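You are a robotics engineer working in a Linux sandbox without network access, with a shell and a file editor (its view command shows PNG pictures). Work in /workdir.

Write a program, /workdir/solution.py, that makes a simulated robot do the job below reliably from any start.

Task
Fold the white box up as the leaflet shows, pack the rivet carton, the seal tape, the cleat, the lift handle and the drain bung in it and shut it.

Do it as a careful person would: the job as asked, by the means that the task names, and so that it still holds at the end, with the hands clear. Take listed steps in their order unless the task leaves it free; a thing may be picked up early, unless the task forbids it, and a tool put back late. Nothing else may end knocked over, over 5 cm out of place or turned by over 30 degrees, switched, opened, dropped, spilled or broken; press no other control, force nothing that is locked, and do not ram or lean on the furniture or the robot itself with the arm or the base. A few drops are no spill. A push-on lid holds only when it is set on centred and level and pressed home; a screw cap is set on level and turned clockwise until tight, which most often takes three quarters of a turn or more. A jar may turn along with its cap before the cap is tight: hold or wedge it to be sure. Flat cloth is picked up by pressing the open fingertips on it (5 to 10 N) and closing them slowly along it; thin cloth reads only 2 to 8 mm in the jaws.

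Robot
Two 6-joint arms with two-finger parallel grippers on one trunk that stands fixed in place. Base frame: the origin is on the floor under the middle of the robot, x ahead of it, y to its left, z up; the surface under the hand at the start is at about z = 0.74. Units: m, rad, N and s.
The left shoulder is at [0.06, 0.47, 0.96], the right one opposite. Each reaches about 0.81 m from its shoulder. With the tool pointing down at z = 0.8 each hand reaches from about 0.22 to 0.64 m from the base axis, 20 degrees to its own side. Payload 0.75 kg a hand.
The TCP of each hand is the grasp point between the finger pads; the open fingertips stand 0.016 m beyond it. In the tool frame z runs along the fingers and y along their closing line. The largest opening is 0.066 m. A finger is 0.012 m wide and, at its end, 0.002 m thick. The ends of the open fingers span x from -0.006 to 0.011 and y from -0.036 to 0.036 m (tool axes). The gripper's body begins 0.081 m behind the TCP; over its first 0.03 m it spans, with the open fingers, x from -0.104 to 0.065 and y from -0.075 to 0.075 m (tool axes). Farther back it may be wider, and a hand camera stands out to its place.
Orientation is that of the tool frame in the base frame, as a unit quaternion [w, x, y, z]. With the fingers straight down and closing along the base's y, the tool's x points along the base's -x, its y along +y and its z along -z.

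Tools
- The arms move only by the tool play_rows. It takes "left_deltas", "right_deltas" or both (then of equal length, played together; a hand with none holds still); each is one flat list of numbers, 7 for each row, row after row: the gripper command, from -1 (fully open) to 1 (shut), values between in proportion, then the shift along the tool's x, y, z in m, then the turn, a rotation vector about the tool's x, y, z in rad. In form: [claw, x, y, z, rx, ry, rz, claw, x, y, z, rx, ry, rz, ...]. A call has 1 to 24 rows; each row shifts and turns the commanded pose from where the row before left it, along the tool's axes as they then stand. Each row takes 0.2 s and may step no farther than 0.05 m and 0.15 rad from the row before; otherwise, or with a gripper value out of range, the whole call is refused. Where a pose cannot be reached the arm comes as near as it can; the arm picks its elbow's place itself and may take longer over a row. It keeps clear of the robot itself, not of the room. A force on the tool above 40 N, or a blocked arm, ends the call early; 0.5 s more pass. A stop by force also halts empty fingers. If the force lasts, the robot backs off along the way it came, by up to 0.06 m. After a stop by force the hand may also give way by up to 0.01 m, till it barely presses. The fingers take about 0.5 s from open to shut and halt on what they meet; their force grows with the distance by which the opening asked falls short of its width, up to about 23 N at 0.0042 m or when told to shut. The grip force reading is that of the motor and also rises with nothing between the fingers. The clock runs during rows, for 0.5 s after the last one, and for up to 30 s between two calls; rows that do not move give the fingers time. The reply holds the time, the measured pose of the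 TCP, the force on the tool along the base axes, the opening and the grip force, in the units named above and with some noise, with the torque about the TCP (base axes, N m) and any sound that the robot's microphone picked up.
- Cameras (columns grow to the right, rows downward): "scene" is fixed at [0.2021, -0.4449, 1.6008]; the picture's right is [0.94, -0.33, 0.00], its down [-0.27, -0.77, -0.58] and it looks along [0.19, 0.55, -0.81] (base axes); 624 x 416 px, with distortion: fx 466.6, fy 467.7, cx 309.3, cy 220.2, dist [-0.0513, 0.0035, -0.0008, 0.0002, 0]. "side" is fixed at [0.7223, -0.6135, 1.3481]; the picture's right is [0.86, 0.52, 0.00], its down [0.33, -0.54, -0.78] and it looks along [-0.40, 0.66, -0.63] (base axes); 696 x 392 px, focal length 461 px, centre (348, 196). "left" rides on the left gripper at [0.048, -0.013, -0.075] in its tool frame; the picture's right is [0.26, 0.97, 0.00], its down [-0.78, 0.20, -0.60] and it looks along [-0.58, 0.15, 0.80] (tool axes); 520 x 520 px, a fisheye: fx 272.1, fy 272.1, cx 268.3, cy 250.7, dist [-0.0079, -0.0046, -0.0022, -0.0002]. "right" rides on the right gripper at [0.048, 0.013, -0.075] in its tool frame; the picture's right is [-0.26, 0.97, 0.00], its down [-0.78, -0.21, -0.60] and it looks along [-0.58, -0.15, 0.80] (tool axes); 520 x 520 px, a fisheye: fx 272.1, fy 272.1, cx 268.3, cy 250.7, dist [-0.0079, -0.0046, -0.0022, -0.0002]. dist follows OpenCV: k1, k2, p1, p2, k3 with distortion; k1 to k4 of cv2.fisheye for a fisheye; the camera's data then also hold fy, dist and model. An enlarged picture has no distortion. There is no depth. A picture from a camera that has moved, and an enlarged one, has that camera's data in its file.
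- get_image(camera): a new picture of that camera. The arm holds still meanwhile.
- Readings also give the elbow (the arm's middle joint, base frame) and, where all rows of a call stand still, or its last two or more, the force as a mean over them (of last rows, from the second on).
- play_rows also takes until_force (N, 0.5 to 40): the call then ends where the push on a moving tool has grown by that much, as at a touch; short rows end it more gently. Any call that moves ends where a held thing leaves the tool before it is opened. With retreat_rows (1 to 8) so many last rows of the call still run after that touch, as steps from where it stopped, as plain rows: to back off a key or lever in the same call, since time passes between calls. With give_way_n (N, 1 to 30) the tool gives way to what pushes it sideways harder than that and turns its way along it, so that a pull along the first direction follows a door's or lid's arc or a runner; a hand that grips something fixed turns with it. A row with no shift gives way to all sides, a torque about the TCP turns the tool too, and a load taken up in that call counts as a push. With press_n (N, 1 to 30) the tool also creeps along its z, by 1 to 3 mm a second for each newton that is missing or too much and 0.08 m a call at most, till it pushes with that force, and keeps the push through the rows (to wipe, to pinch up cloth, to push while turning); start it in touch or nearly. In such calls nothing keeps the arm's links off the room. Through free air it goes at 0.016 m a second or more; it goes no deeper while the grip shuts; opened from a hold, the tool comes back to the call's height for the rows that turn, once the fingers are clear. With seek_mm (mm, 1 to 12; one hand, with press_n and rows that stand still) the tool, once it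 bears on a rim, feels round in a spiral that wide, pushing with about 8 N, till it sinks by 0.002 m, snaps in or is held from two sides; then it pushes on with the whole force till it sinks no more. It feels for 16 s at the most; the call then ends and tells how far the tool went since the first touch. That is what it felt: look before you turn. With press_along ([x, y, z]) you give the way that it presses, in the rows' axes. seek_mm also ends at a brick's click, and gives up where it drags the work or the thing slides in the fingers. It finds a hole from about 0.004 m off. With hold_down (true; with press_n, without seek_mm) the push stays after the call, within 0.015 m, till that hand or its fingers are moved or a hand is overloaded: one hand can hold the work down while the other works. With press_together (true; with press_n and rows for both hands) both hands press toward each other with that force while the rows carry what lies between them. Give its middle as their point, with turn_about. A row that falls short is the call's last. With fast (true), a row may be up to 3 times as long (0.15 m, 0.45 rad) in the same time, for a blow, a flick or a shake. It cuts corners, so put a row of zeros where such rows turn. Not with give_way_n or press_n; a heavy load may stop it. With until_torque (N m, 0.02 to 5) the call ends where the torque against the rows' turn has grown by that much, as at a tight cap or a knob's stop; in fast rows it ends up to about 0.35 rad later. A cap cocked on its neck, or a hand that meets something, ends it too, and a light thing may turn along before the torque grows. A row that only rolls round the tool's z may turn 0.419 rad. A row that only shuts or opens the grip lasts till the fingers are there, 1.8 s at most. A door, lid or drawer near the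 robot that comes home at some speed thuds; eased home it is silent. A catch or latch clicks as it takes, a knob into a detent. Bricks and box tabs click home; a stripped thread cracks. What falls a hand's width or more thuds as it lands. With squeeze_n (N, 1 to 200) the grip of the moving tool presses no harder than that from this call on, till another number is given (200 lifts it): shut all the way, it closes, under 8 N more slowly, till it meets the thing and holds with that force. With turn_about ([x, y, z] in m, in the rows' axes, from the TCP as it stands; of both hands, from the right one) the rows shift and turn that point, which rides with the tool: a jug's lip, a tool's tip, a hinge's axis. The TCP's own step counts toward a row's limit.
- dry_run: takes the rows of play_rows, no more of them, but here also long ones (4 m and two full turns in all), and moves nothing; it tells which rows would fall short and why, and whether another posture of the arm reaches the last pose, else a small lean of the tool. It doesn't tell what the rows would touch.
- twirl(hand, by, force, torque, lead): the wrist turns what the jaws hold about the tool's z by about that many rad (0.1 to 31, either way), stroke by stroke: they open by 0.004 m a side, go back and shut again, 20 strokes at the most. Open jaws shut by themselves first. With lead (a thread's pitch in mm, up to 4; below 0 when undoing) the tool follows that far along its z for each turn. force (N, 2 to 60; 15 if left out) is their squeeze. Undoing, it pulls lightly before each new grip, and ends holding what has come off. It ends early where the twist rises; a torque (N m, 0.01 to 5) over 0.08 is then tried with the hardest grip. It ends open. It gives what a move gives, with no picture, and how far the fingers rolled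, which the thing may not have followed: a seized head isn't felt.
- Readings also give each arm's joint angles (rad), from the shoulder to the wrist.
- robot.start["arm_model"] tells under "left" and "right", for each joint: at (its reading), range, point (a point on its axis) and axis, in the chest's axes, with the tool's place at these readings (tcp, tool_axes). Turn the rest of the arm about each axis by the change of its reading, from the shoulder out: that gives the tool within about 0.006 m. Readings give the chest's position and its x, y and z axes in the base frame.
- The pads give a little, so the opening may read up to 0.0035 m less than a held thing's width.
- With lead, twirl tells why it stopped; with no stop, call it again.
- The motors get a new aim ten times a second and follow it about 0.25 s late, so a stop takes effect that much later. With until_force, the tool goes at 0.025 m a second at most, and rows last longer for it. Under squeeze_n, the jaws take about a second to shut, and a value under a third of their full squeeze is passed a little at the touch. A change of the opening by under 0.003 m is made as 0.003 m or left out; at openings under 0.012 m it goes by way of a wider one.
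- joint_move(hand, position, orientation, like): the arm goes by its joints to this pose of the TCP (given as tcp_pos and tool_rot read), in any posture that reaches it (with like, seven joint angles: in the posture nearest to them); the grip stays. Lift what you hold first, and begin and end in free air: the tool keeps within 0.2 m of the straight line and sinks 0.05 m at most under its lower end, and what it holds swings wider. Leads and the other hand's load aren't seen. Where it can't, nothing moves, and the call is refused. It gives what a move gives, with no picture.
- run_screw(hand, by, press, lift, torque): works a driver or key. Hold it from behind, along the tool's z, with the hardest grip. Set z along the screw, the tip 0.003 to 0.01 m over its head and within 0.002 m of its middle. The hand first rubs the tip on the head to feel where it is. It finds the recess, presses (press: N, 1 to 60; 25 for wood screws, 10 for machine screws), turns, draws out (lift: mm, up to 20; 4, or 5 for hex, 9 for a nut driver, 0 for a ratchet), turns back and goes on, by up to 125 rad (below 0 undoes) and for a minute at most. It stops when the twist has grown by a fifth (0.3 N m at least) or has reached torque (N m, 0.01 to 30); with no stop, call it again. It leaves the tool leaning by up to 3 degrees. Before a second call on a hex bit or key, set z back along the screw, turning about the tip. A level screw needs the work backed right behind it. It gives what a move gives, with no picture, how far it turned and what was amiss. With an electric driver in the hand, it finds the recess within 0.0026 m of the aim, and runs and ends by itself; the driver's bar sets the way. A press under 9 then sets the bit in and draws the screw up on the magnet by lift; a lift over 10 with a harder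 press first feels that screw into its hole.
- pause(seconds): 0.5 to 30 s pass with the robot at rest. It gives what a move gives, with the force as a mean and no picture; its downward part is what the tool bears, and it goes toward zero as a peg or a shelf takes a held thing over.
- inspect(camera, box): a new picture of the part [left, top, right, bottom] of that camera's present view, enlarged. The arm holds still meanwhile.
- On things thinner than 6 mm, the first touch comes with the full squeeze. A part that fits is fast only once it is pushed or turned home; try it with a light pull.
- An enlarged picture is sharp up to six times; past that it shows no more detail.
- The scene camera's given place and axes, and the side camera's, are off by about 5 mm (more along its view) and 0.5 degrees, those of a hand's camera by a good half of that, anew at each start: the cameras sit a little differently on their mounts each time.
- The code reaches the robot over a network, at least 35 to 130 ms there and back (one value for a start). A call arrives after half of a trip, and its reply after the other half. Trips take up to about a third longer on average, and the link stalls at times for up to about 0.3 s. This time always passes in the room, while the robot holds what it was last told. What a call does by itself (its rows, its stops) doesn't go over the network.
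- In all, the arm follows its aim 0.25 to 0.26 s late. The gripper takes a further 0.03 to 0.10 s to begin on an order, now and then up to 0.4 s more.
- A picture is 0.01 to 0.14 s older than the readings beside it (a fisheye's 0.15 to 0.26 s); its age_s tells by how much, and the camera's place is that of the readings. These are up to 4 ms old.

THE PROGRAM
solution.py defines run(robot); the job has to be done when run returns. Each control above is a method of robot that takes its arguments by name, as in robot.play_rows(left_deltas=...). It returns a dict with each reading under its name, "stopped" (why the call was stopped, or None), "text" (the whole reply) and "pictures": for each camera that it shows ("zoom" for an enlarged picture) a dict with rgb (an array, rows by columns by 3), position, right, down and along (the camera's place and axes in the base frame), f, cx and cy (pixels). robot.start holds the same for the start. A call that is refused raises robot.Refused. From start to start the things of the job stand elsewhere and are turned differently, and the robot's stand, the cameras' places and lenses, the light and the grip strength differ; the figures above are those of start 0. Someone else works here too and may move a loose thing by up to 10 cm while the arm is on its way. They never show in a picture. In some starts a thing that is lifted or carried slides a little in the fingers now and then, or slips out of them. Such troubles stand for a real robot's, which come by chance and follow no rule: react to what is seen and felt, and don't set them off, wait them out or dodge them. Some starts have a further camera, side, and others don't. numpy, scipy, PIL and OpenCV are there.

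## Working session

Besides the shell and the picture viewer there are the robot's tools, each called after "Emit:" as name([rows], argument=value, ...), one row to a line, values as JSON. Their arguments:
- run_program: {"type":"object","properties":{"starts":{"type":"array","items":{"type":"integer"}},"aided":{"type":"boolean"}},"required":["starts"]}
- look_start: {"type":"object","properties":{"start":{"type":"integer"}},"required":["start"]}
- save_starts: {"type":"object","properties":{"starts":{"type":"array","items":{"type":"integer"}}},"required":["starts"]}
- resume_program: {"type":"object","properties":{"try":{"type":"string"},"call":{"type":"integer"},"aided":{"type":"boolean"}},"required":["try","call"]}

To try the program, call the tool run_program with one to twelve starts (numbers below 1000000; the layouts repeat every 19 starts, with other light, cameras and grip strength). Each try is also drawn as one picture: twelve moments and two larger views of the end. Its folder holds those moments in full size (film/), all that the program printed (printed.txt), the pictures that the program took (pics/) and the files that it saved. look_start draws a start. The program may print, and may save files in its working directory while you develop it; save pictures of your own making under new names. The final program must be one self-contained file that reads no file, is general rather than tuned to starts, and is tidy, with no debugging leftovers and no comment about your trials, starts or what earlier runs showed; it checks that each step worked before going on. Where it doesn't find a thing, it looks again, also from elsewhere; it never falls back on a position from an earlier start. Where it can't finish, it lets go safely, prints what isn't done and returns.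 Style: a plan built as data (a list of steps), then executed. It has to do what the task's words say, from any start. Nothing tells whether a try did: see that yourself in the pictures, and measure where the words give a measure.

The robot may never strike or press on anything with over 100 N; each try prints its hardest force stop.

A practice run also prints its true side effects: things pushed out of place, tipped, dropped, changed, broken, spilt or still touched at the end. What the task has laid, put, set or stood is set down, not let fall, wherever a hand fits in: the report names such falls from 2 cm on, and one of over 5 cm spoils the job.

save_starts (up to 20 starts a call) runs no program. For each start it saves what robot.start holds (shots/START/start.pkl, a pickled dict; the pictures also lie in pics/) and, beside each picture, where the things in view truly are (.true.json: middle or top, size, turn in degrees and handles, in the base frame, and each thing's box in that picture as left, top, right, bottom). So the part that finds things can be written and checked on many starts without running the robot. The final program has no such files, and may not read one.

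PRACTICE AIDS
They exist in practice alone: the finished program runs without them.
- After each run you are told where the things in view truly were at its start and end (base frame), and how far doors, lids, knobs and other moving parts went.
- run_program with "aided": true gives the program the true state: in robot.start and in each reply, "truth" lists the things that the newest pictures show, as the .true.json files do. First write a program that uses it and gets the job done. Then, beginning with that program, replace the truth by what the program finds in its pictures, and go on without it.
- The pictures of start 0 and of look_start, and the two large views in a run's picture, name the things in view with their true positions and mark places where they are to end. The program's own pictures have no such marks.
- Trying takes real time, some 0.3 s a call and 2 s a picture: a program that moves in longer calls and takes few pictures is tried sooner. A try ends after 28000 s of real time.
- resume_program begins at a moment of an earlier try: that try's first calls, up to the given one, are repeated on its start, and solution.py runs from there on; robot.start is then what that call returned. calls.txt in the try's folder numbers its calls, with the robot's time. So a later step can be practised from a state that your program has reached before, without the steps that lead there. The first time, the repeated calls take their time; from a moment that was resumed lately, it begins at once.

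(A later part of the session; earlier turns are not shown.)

```bash
cd /workdir; python3 dev/mont.py 3 520 runs/144_start427/pics/69[234]*.png; cat runs/144_start427/printed.txt | tail; cat dev/load.py; cat dev/devtools.py | head -120
```

```text
Done: crease the near wing
Done: fold the flap
Done: bring the tray near the things
Done: pack the rivet carton
Done: pack the seal tape
Done: pack the cleat
Done: pack the lift handle
Done: pack the drain bung
Done: shut the lid (attempt 3)
Done: take the hands away
exec(open('/workdir/dev/off.py').read())
import zlib,glob
def unplain(o):
    if isinstance(o, dict):
        d = {k: unplain(v) for k, v in o.items()}
        if '__cls' in d:
            x = object.__new__(globals()[d.pop('__cls')]); x.__dict__.update(d); return x
        return d
    if isinstance(o, (list, tuple)): return type(o)(unplain(v) for v in o)
    return o
def load(run,n=None):
    d=sorted(glob.glob(f'/workdir/runs/{run}*'))[0]
    n=n or max(int(f.split('_')[-1][:-4]) for f in glob.glob(d+'/snap_*'))
    return unplain(pickle.loads(zlib.decompress(open(f'{d}/snap_{n}.pkl','rb').read()))[1]),{e['n']:e for e in pickle.load(open(d+'/log.pkl','rb'))}


# ==== development harness (not part of the final program)
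import pickle, base64, zlib, time, traceback
np.set_printoptions(precision=1, suppress=True, linewidth=200)
import builtins
_out = open('out.txt', 'w')
def print(*a, **k): builtins.print(*a, **k, file=_out, flush=True)
class Spy:
    def __init__(s, robot): s._r, s.start, s.Refused, s.n, s.log, s.rig = robot, robot.start, robot.Refused, 0, [], None
    def __getattr__(s, name):
        def call(**kw):
            r = getattr(s._r, name)(**kw); s.n += 1
            if name == 'play_rows':
                g = s.rig
                s.log.append(dict(kind='move', n=s.n, hands=[h for h in HANDS if h + '_deltas' in kw], r={k: v for k, v in r.items() if k not in ('pictures', 'truth')},
                    aims={h: g.aims[h].copy() for h in HANDS}, slide=dict(g.slide), trim=dict(g.trim), goal={h: dict(vars(g.goal[h])) for h in HANDS}))
                odd = [l for l in r['text'].split('\n') if not l.startswith(('time', 'left_', 'right_', 'chest', 'left joints', 'right joints', 'stops so far'))]
                if odd or r['stopped']: print('  !! call', s.n, odd, r['stopped'])
            s.truth = r.get('truth')
            return r
        return call
_look = Rig.look
def look_logged(self, name, at=None, radius=None):
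    v = _look(self, name, at, radius)
    v.n = self.robot.n; cv2.imwrite(f'p{v.n:03d}_{name}.jpg', v.rgb[:, :, ::-1], [1, 97])
    self.robot.log.append(dict(kind='pic', n=self.robot.n, name=name, q=v.q, t=v.t.copy(), given=v.given, f=v.f, c=v.c, model=v.model, dist=v.dist, truth=self.robot.truth,
        tips={h: self.tip(h) for h in HANDS}, gaps={h: self.gap(h) for h in HANDS}, box=(JOB.box.t.copy(), JOB.box.angles.copy()) if getattr(JOB, 'box', None) else None))
    return v
Rig.look = look_logged
JOB = None
def truth_line(est=False, loose=()):
    out = []
    for t in JOB.rig.robot.truth or []:
        if t['name'] == 'white box':
            c = np.array(t['centre']); b = JOB.box
            out.insert(0, f"off{((c - b.t[:3, 3]) @ rz(b.yaw) * 1000).round().astype(int)[:2]}{t['yaw'] - np.degrees(b.yaw):.0f}" + (f" tilt {t['tilt']}" if t['tilt'] else ''))
        elif 'now' in t and t['name'][10:] in TRUE_NAME:
            n = TRUE_NAME[t['name'][10:]]; wrong = est and abs(JOB.box[n] - t['now']) > 4
            if abs(t['now'] - LAST.get(n, 0)) > (1.2 if n in LID and LAST.get('lid', 0) > 50 else 3) or wrong or n in loose: out.append(f"{short(n)}={t['now']:.0f}" + (f"({JOB.box[n]:.0f})" if wrong else '')); LAST[n] = t['now']
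    return ' '.join(out[:1] + sorted(out[1:]))
def snap(tag):
    spy = JOB.rig.robot; JOB.rig.robot = None
    for l in JOB.rig.lenses.values(): l.rgb = np.zeros_like(l.rgb)
    def plain(o):
        if isinstance(o, dict): return {k: plain(v) for k, v in o.items()}
        if isinstance(o, (list, tuple)): return type(o)(plain(v) for v in o)
        if isinstance(o, View): return None
        if type(o).__name__ in globals() and hasattr(o, '__dict__'): return {'__cls': type(o).__name__, **plain(vars(o))}
        return o
    open(f'snap_{spy.n}.pkl', 'wb').write(zlib.compress(pickle.dumps((spy.n, plain(JOB))))); JOB.rig.robot = spy
    print(f'== snap {spy.n} {tag} t={JOB.rig.reply["time"]}')
def unplain(o):
    if isinstance(o, dict):
        d = {k: unplain(v) for k, v in o.items()}
        if '__cls' in d:
            x = object.__new__(globals()[d.pop('__cls')]); x.__dict__.update(d); return x
        return d
    if isinstance(o, (list, tuple)): return type(o)(unplain(v) for v in o)
    return o
def run(robot):
    global JOB
    spy = Spy(robot)
    if STATE:
        spy.n, d = pickle.loads(zlib.decompress(base64.b64decode(STATE))); JOB = unplain(d); JOB.rig.robot = spy
        for n, t in JOB.things.items():
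            if not hasattr(t, 'looks'): JOB.things[n] = Thing(*next(a for a in THINGS if a[0] == n)); JOB.things[n].t = t.t
    else: JOB = Job(spy)
    spy.rig = JOB.rig
    try: experiment(JOB)
    except Exception: print(*[l for l in traceback.format_exc().split("\n") if "~~" not in l and "^^" not in l][-8:], sep="\n")
    pickle.dump(spy.log, open('log.pkl', 'wb')); snap('end')
def show(tag, *hands):
    rig = JOB.rig
    print(rig.robot.n, tag, *[f"| {h[0]} {JOB.local(h)} e{(rig.tip(h)[:3,3]-rig.goal[h].p)@rz(JOB.box.yaw)*1000} F{np.array(rig.reply.get(h+'_mean force',rig.reply[h+'_ft_force']))@rz(JOB.box.yaw)} g{rig.gap(h)*1000:.1f}" for h in hands or HANDS])
def peek(u=0, v=0, r=0.2, cams=('scene',), w=20):
    for c in cams: JOB.rig.look(c, JOB.box.t[:3, 3] + rz(JOB.box.yaw) @ [u, v, w] / 1000, r) if r else JOB.rig.look(c)
    print('    pic', JOB.rig.robot.n, truth_line())
def true_angle(name):
    for t in JOB.rig.robot.truth or []:
        if t['name'] == 'white box ' + name: return t['now']
    return -1
TRUE_NAME = {'front wall': 'front', 'wall top': 'top', 'inner wall': 'inner', 'back wall': 'back', 'lid': 'lid', 'lid flap': 'flap'}
for a_, b_ in (('left', 'near'), ('right', 'far')):
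    TRUE_NAME.update({a_ + ' side': b_, a_ + ' front ear': b_ + ' front ear', a_ + ' back ear': b_ + ' back ear', a_ + ' lid wing': b_ + ' wing'})
def short(n): return ''.join(w[0] for w in n.split()) if ' ' in n else n
LAST = {}
_move = Rig.move
def move_checked(self, speed=0.1, rest=0, trims=None, squeeze=200, **paths):
    P = {h: paths.get(h, self.goal[h]) for h in HANDS}; P = {h: p if isinstance(p, list) else [p] for h, p in P.items()}; worst = (0,)
    for k in range(max(map(len, P.values()))):
        for n, v in self.rooms(**{h: p[min(k, len(p) - 1)] for h, p in P.items()}).items():
            if n.split()[0] in paths or n.startswith('the'): worst = min(worst, (round(v * 1000), n, k))
    if worst[0] < 0: print('  ?? call', self.robot.n + 1, worst, where())
    return _move(self, speed, rest, trims, squeeze, **paths)
Rig.move = move_checked

def where(): return '>'.join(f.name for f in traceback.extract_stack() if hasattr(Job, f.name))

def why(**paths):
    paths = {h: p if isinstance(p, list) else [p] for h, p in paths.items()}
    return '%d %s@%d' % min((round(v * 1000), n, k) for k in range(max(map(len, paths.values()))) for n, v in JOB.rig.rooms(**{h: p[min(k, len(p) - 1)] for h, p in paths.items()}).items())

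def compare(box, views, matched, sought, loose):
    T = [t for e in JOB.rig.robot.log[-len(views):] for t in e.get('truth') or []]
    JOB.rig.robot.truth = list({t['name']: t for t in T}.values()); old, JOB.box = JOB.box, box
    JOB.rig.robot.log[-1]['watch'] = (len(views), loose)
    print('    seen', JOB.rig.robot.n, f'{matched.sum()}/{sought.sum()}', *[f'{short(n)}~{JOB.box[n]:.0f}' for n in loose or ()], truth_line(True, loose or ())); JOB.box = old


def note_thing(thing, score, t):
    T = [x for e in JOB.rig.robot.log for x in e.get('truth') or [] if x['name'] == thing.name][-1:]
    print('    thing', JOB.rig.robot.n, thing.name, f'{score:.2f}', *[f"off{((x['centre'][:2] - t[:2, 3]) * 1000).round().astype(int)}{(x['yaw'] - np.degrees(np.arctan2(t[1, 0], t[0, 0])) + 90) % 180 - 90:.0f} tilt {x['tilt']}" for x in T])


def note_place(stay, best, paths):
    print('    place', round(stay * 1000), '>', round(best[0] * 1000), (best[1] * [1000, 1000, 57.3]).round(), [why(**p) for p in paths(JOB.box.put(*best[1]))])
```

View /workdir/pics/a.png

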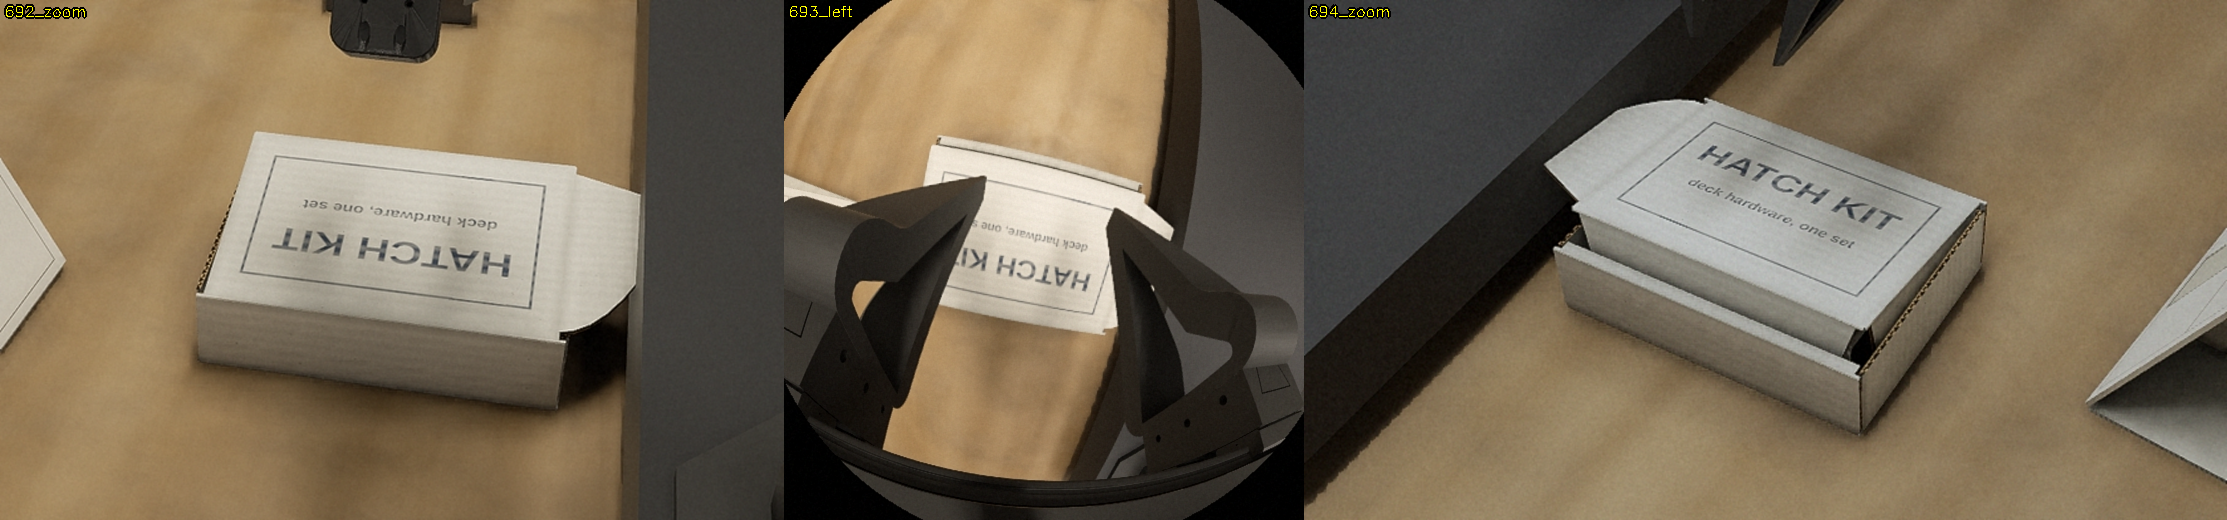

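```bash
cd /workdir; cat > /tmp/sp.py <<'E'
exec(open('/tmp/ur.py').read())
import sys,os,functools
from multiprocessing import Pool
load=functools.lru_cache(4)(load)
def feats(b,V,name):
    p=b.copy({name:0}).seen_edges(UP, EDGE_PANEL==INDEX[name])[0]; p=(p+p.mean(0))/2
    out=[]
    for v in V:
        white=(v.pale>0.85*np.percentile(v.pale[~v.dark],95))&~v.dark
        out.append((v.name[:2],round(float(v.stray(p,0.002).mean()),2),round(float(sample(np.float32(white),v.project(p)).mean()),2)))
    return out
def job(run):
    try: j,log=load(run)
    except Exception as e: return []
    R=[]
    for n,e in log.items():
        if 'watch' in e and e['watch'][1] and set(e['watch'][1])=={'back','lid'}:
            b,V,loose,es=watch_at(run,n); tb,seen=true_box(es,b)
            if not b.locked: a=b.angles.copy(); b.lock(); b.angles=a
            locate(b,V,.025,loose)
            if b['back']+b['lid']<170: continue
            for name in ('near wing','far wing'):
                R.append((run,n,name,tb[name] if name in seen else -1,feats(b,V,name)))
    return R
if __name__=='__main__':
    rig,view=unaided('144_start427'); V=[view(n) for n in (692,693,694)]
    b=tray(0.313,0.203,0,back=88,lid=92,flap=88,near_wing=93,far_wing=93); locate(b,V,.025,dict.fromkeys(('back','lid'),(0,95)))
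    print(b.t[:2,3],b.lid_angles,feats(b,V,'near wing'),feats(b,V,'far wing'))
    runs=[d.split('/')[-2] for d in sorted(glob.glob('/workdir/runs/1??_*/log.pkl')+glob.glob('/workdir/runs/0[89]?_*/log.pkl'))]
    A=sum(Pool(2).map(job,runs,1),[]); pickle.dump(A,open('/tmp/spl.pkl','wb'))
    print(len(A))
    for a in sorted(A,key=lambda a:max(f[1] for f in a[4]))[:14]: print(*a)
    print()
    for a in sorted(A,key=lambda a:-sorted(f[2] for f in a[4])[-2])[:14]: print(*a)
E
time python3 /tmp/sp.py
```

```text
[0.31 0.2 ] [np.float64(88.00000000000082), np.float64(81.99999999999862), np.float64(88.00315965218353)] [('sc', 0.0, 1.0), ('le', 0.0, 0.0), ('si', 0.0, 1.0)] [('sc', 1.0, 0.0), ('le', 0.21, 0.0), ('si', 0.04, 0.0)]
120
095_start242 645 near wing 94.2 [('sc', 0.0, 0.97), ('le', 0.0, 0.0), ('si', 0.0, 0.93)]
098_start261 523 near wing 93.80000000000001 [('sc', 0.0, 0.95), ('le', 0.0, 0.0), ('si', 0.0, 0.02)]
099_start280 599 near wing 93.3 [('sc', 0.0, 0.0), ('le', 0.0, 0.0), ('si', 0.0, 0.0)]
100_start298 551 near wing 93.80000000000001 [('sc', 0.01, 0.0), ('le', 0.04, 0.0), ('si', 0.05, 0.0)]
100_start275 654 near wing 93.9 [('sc', 0.12, 0.0), ('le', 0.0, 0.0), ('si', 0.0, 0.0)]
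102_start312 793 far wing 93.1 [('sc', 0.21, 0.51), ('le', 0.01, 0.32), ('si', 0.0, 0.0)]
094_start244 576 near wing 95.0 [('sc', 0.01, 0.0), ('le', 0.0, 0.0), ('si', 0.22, 0.0)]
098_start256 777 near wing 93.9 [('sc', 0.29, 0.0), ('le', 0.0, 0.0), ('si', 0.0, 0.0)]
088_start227 594 near wing 94.4 [('sc', 0.34, 0.0), ('le', 0.0, 0.0), ('si', 0.25, 0.0)]
094_start243 544 far wing 92.8 [('sc', 0.17, 0.0), ('le', 0.38, 0.0), ('si', 0.41, 0.05)]
142_start391 614 near wing 93.3 [('sc', 0.02, 0.0), ('le', 0.0, 0.0), ('si', 0.41, 0.0)]
098_start265 596 near wing 94.3 [('sc', 0.47, 0.0), ('le', 0.0, 0.0), ('si', 0.33, 0.35)]
094_start236 555 far wing 94.4 [('sc', 0.15, 0.0), ('le', 0.49, 0.0), ('si', 0.43, 0.0)]
108_start316 597 far wing 93.5 [('sc', 0.17, 0.0), ('le', 0.39, 0.0), ('si', 0.49, 0.0)]

095_start242 645 near wing 94.2 [('sc', 0.0, 0.97), ('le', 0.0, 0.0), ('si', 0.0, 0.93)]
102_start312 793 far wing 93.1 [('sc', 0.21, 0.51), ('le', 0.01, 0.32), ('si', 0.0, 0.0)]
099_start272 531 near wing 94.8 [('sc', 0.12, 0.29), ('le', 0.16, 0.0), ('si', 0.55, 0.16)]
098_start261 523 near wing 93.80000000000001 [('sc', 0.0, 0.95), ('le', 0.0, 0.0), ('si', 0.0, 0.02)]
081_start132 550 near wing 94.2 [('sc', 0.97, 0.0), ('le', 0.0, 0.0), ('si', 0.63, 0.0)]
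081_start132 550 far wing 94.5 [('sc', 1.0, 0.0), ('le', 0.31, 0.0), ('si', 0.99, 0.0)]
085_start28 560 near wing 95.1 [('sc', 1.0, 0.0), ('le', 0.01, 0.0), ('si', 1.0, 0.0)]
085_start28 560 far wing 92.9 [('sc', 1.0, 0.0), ('le', 0.44, 0.0), ('si', 1.0, 0.0)]
087_start132 556 near wing 94.3 [('sc', 0.96, 0.0), ('le', 0.0, 0.0), ('si', 0.61, 0.0)]
087_start132 556 far wing 94.7 [('sc', 1.0, 0.0), ('le', 0.0, 0.0), ('si', 0.99, 0.0)]
088_start213 584 near wing 93.7 [('sc', 0.56, 0.0), ('le', 0.01, 0.0), ('si', 0.99, 0.0)]
088_start213 584 far wing 94.4 [('sc', 1.0, 0.0), ('le', 0.56, 0.0), ('si', 0.39, 0.0)]
088_start218 739 near wing 92.8 [('sc', 0.96, 0.0), ('le', 0.0, 0.0), ('si', 0.53, 0.0)]
088_start218 739 far wing 94.2 [('sc', 1.0, 0.0), ('le', 0.4, 0.0), ('si', 1.0, 0.0)]
real	0m58.874s
user	1m51.715s
sys	0m0.570s
```

```bash
cd /workdir; cat > /tmp/sp2.py <<'E'
exec(open('/tmp/ur.py').read())
ims=[]
for run,n in (('095_start242',645),('098_start261',523),('102_start312',793)):
    b,V,loose,es=watch_at(run,n)
    if not b.locked: a=b.angles.copy(); b.lock(); b.angles=a
    locate(b,V,.025,loose); tb,seen=true_box(es,b); print(b.t[:2,3],tb.t[:2,3],b.lid_angles,tb.lid_angles)
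    for v in V:
        im=v.rgb[:,:,::-1].copy()
        for name in ('near wing','far wing'):
            p=b.copy({name:0}).seen_edges(UP, EDGE_PANEL==INDEX[name])[0]; p=(p+p.mean(0))/2
            for q in v.project(p): cv2.circle(im,tuple(np.round(q).astype(int)),2,(0,0,255),-1)
        ims.append(im)
sheet(ims,300,3)
E
python3 /tmp/sp2.py
```

```text
[0.34 0.11] [0.34 0.11] [np.float64(84.0000000000003), np.float64(94.00000000000043), np.float64(88.19289213680891)] [np.float64(87.5), np.float64(93.7), np.float64(86.0)]
[0.35 0.1 ] [0.35 0.1 ] [np.float64(87.99999999998582), np.float64(90.0), np.float64(88.0)] [np.float64(87.6), np.float64(94.4), np.float64(85.3)]
[0.33 0.22] [0.33 0.22] [np.float64(92.00000000000132), np.float64(85.9999999999996), np.float64(88.00273163066908)] [np.float64(87.6), np.float64(94.7), np.float64(85.0)]
```

View /workdir/pics/a.png

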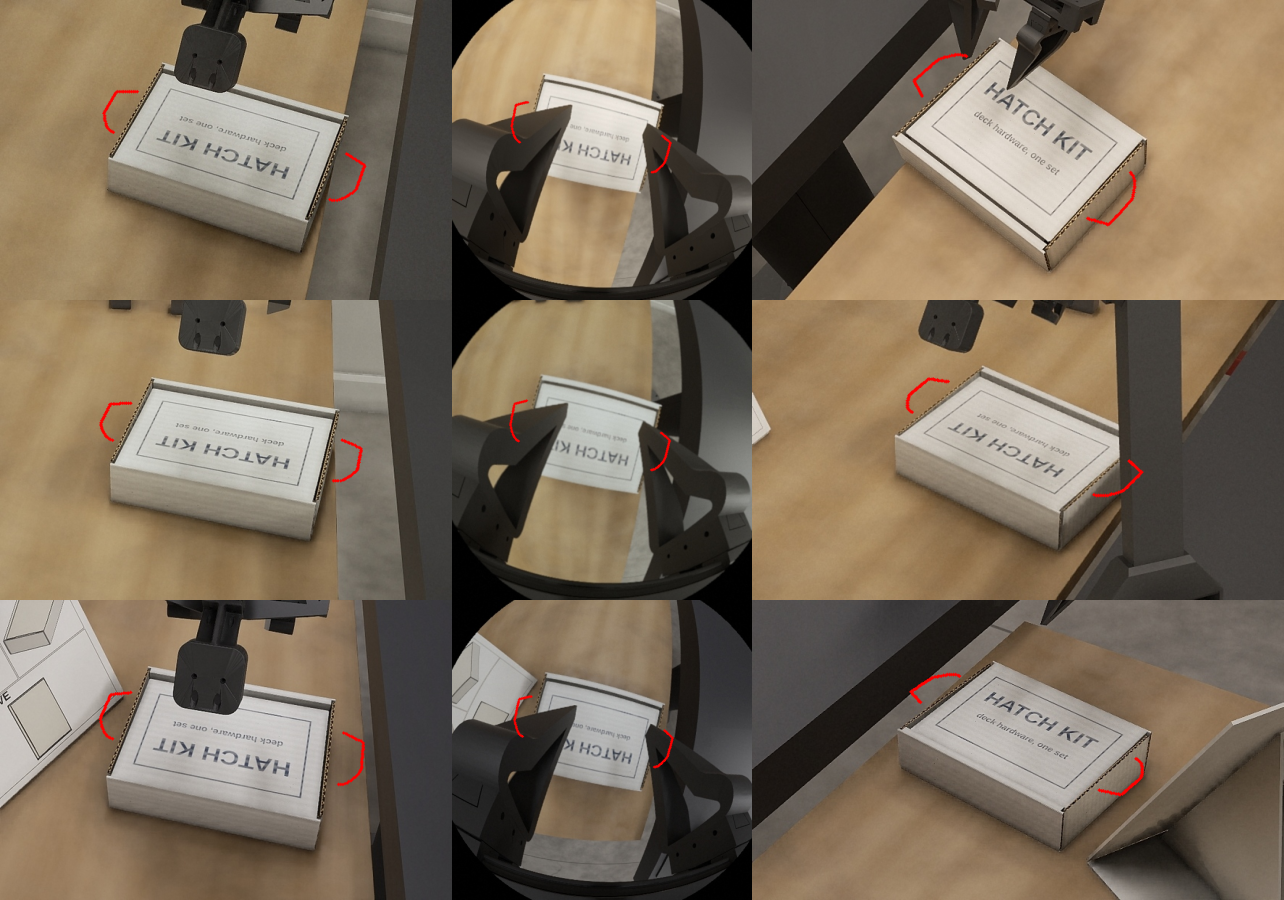

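```bash
cd /workdir; python3 - <<'E'
s=open('/tmp/sp.py').read()
a=s.index('def feats'); b=s.index('def job')
s=s[:a]+'''def feats(b,V,name):
    out,on=(b.copy({name:a}).seen_edges(UP, EDGE_PANEL==INDEX[name])[0] for a in (0,180))
    out,on=((p+p.mean(0))/2 for p in (out,on))
    R=[]
    for v in V:
        a,c=(np.percentile(sample(v.rgb,v.project(p)),60,axis=0)+1 for p in (out,on))
        R.append((v.name[:2],round(float(v.stray(out,0.002).mean()),2),round(float(np.abs(np.log(a/c)).max()),2) if c[0]>0.45*v.white else 9))
    return R
'''+s[b:]
s=s.replace("-sorted(f[2] for f in a[4])[-2]","min(f[2] for f in a[4])")
open('/tmp/sp.py','w').write(s)
E
time python3 /tmp/sp.py
```

```text
[0.31 0.2 ] [np.float64(88.00000000000082), np.float64(81.99999999999862), np.float64(88.00315965218353)] [('sc', 0.0, 0.07), ('le', 0.0, 1.73), ('si', 0.0, 0.09)] [('sc', 1.0, 0.69), ('le', 0.21, 9), ('si', 0.04, 1.06)]
120
095_start242 645 near wing 94.2 [('sc', 0.0, 0.67), ('le', 0.0, 1.58), ('si', 0.0, 0.75)]
098_start261 523 near wing 93.80000000000001 [('sc', 0.0, 0.59), ('le', 0.0, 1.61), ('si', 0.0, 1.23)]
099_start280 599 near wing 93.3 [('sc', 0.0, 1.34), ('le', 0.0, 1.61), ('si', 0.0, 1.57)]
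100_start298 551 near wing 93.80000000000001 [('sc', 0.01, 0.97), ('le', 0.04, 1.63), ('si', 0.05, 1.84)]
100_start275 654 near wing 93.9 [('sc', 0.12, 1.09), ('le', 0.0, 1.72), ('si', 0.0, 1.09)]
102_start312 793 far wing 93.1 [('sc', 0.21, 0.51), ('le', 0.01, 9), ('si', 0.0, 0.67)]
094_start244 576 near wing 95.0 [('sc', 0.01, 1.27), ('le', 0.0, 1.74), ('si', 0.22, 1.03)]
098_start256 777 near wing 93.9 [('sc', 0.29, 1.07), ('le', 0.0, 1.74), ('si', 0.0, 1.78)]
088_start227 594 near wing 94.4 [('sc', 0.34, 0.93), ('le', 0.0, 1.47), ('si', 0.25, 1.02)]
094_start243 544 far wing 92.8 [('sc', 0.17, 0.96), ('le', 0.38, 9), ('si', 0.41, 0.99)]
142_start391 614 near wing 93.3 [('sc', 0.02, 1.33), ('le', 0.0, 1.27), ('si', 0.41, 0.65)]
098_start265 596 near wing 94.3 [('sc', 0.47, 0.87), ('le', 0.0, 1.55), ('si', 0.33, 0.82)]
094_start236 555 far wing 94.4 [('sc', 0.15, 1.38), ('le', 0.49, 9), ('si', 0.43, 0.79)]
108_start316 597 far wing 93.5 [('sc', 0.17, 1.54), ('le', 0.39, 9), ('si', 0.49, 0.93)]

141_start408 654 near wing 93.5 [('sc', 0.61, 0.96), ('le', 0.21, 1.01), ('si', 0.16, 0.09)]
108_start321 568 near wing 95.0 [('sc', 0.06, 1.29), ('le', 0.0, 0.35), ('si', 1.0, 0.63)]
108_start321 568 far wing 94.3 [('sc', 1.0, 0.61), ('le', 1.0, 0.43), ('si', 1.0, 0.62)]
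099_start270 579 near wing 93.0 [('sc', 0.84, 0.82), ('le', 0.0, 1.51), ('si', 0.13, 0.47)]
102_start312 793 far wing 93.1 [('sc', 0.21, 0.51), ('le', 0.01, 9), ('si', 0.0, 0.67)]
099_start277 585 near wing 94.8 [('sc', 0.97, 0.62), ('le', 0.14, 1.01), ('si', 0.74, 0.53)]
099_start284 570 far wing 94.4 [('sc', 0.65, 0.54), ('le', 0.38, 9), ('si', 1.0, 0.59)]
141_start408 654 far wing 94.8 [('sc', 1.0, 0.81), ('le', 0.61, 9), ('si', 0.94, 0.56)]
142_start387 565 near wing 94.3 [('sc', 0.78, 0.7), ('le', 0.0, 1.51), ('si', 0.01, 0.56)]
102_start312 793 near wing 92.4 [('sc', 0.51, 0.96), ('le', 0.0, 1.77), ('si', 0.0, 0.57)]
142_start391 614 far wing 93.80000000000001 [('sc', 1.0, 0.72), ('le', 0.35, 9), ('si', 0.42, 0.57)]
094_start230 560 far wing 94.7 [('sc', 0.99, 0.58), ('le', 0.39, 9), ('si', 1.0, 0.66)]
099_start277 585 far wing 94.1 [('sc', 1.0, 0.62), ('le', 0.14, 0.78), ('si', 1.0, 0.58)]
100_start286 489 far wing 94.8 [('sc', 1.0, 0.58), ('le', 0.52, 9), ('si', 0.04, 0.73)]
real	0m58.351s
user	1m51.448s
sys	0m0.450s
```

```bash
cd /workdir; python3 - <<'E'
exec(open('dev/ed.py').read())
put('vision','''def splayed(box, views, name):
    """Whether a wing of the shut lid sticks out: where it would then lie, no table shows, but the lid's own colour."""
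    rims = (box.copy({name: angle}).seen_edges(UP, EDGE_PANEL == INDEX[name])[0] for angle in (0, 180))
    outside, on_lid = ((p + p.mean(0)) / 2 for p in rims)

    def alike(view):
        there, lid = (np.percentile(sample(view.rgb, view.project(p)), 60, axis=0) + 1 for p in (outside, on_lid))
        return lid[0] > 0.45 * view.white and np.abs(np.log(there / lid)).max() < 0.25

    return any(map(alike, views)) and all(v.stray(outside, 0.002).mean() < 0.2 for v in views)
''')
E
sed -n 293,308p dev/vision.py
cat > /tmp/sp3.py <<'E'
exec(open('/tmp/ur.py').read())
rig,view=unaided('144_start427'); V=[view(n) for n in (692,693,694)]
b=tray(0.313,0.203,0,back=88,lid=92,flap=88,near_wing=93,far_wing=93); locate(b,V,.025,dict.fromkeys(('back','lid'),(0,95)))
print([[splayed(b,W,n) for n in ('near wing','far wing')] for W in (V,V[:2])])
E
python3 /tmp/sp3.py; python3 dev/final.py; diff /tmp/solution_143.py solution.py
```

```text
def splayed(box, views, name):
    """Whether a wing of the shut lid sticks out: where it would then lie, no table shows, but the lid's own colour."""
    rims = (box.copy({name: angle}).seen_edges(UP, EDGE_PANEL == INDEX[name])[0] for angle in (0, 180))
    outside, on_lid = ((p + p.mean(0)) / 2 for p in rims)

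    def alike(view):
        there, lid = (np.percentile(sample(view.rgb, view.project(p)), 60, axis=0) + 1 for p in (outside, on_lid))
        return lid[0] > 0.45 * view.white and np.abs(np.log(there / lid)).max() < 0.25

    return any(map(alike, views)) and all(v.stray(outside, 0.002).mean() < 0.2 for v in views)


def seek_lid(box, views):
    """Set the back wall and the lid together; the lid's folded edges count too, where they border on bare table."""
[[True, False], [True, False]]
undefined set()
unused []
2276 lines; longest 133
467,469c467,475
<     """Whether a panel that should be folded is plainly seen sticking out."""
<     pick = np.flatnonzero(EDGE_PANEL == INDEX[name])
<     return max(sum(v.evidence(box.copy({name: angle}), pick) for v in views) for angle in range(-10, 31, 4)) > 35
---
>     """Whether a wing of the shut lid sticks out: where it would then lie, no table shows, but the lid's own colour."""
>     rims = (box.copy({name: angle}).seen_edges(UP, EDGE_PANEL == INDEX[name])[0] for angle in (0, 180))
>     outside, on_lid = ((p + p.mean(0)) / 2 for p in rims)
> 
>     def alike(view):
>         there, lid = (np.percentile(sample(view.rgb, view.project(p)), 60, axis=0) + 1 for p in (outside, on_lid))
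>         return lid[0] > 0.45 * view.white and np.abs(np.log(there / lid)).max() < 0.25
> 
>     return any(map(alike, views)) and all(v.stray(outside, 0.002).mean() < 0.2 for v in views)
1973c1979
<         if self.box[name] < 60:
---
>         if self.box[name] < 66:
1983c1989
<             self.watch("left", loose={"back": (20, 65), name: (0, 110)})
---
>             self.watch("left", loose={"back": (20, 65), name: (0, 80)})
1991c1997
<             return wing_pinch(box, s, ((74, 38), (95, 24), (116, 4), (132, -12), (143, -18), (165, 0)))
---
>             return wing_pinch(box, s, ((74, 38), (95, 24), (116, 4), (132, -12), (143, -18), (165, 0)), 4 - s)
2002,2003c2008,2011
<             rig.move(speed=0.07, left=wing_pinch(self.box, s, ((145, 8), (125, 17), (105, 25), (85, 32)), 8))
<             self.box[name] = 93
---
>             if rig.reply["left_gripper_force"] > 0.6:  # the wing is still under the finger
>                 release = wing_pinch(self.box, s, ((145, 8), (125, 17), (105, 25), (85, 32)), 8)
>                 rig.move(speed=0.07, left=[g.but(gap=g.gap + 0.005) for g in release])
>                 self.box[name] = 93
2005c2013
<             self.watch("left", loose={"back": (20, 65), name: (50, 110)})
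---
>             self.watch("left", loose={"back": (20, 65), name: (20, self.box[name] + 5)})
```

```bash
cd /workdir; cp solution.py /tmp/solution_154.py; rm -rf /tmp/dev_154; cp -r dev /tmp/dev_154
```

```text
(no output)
```

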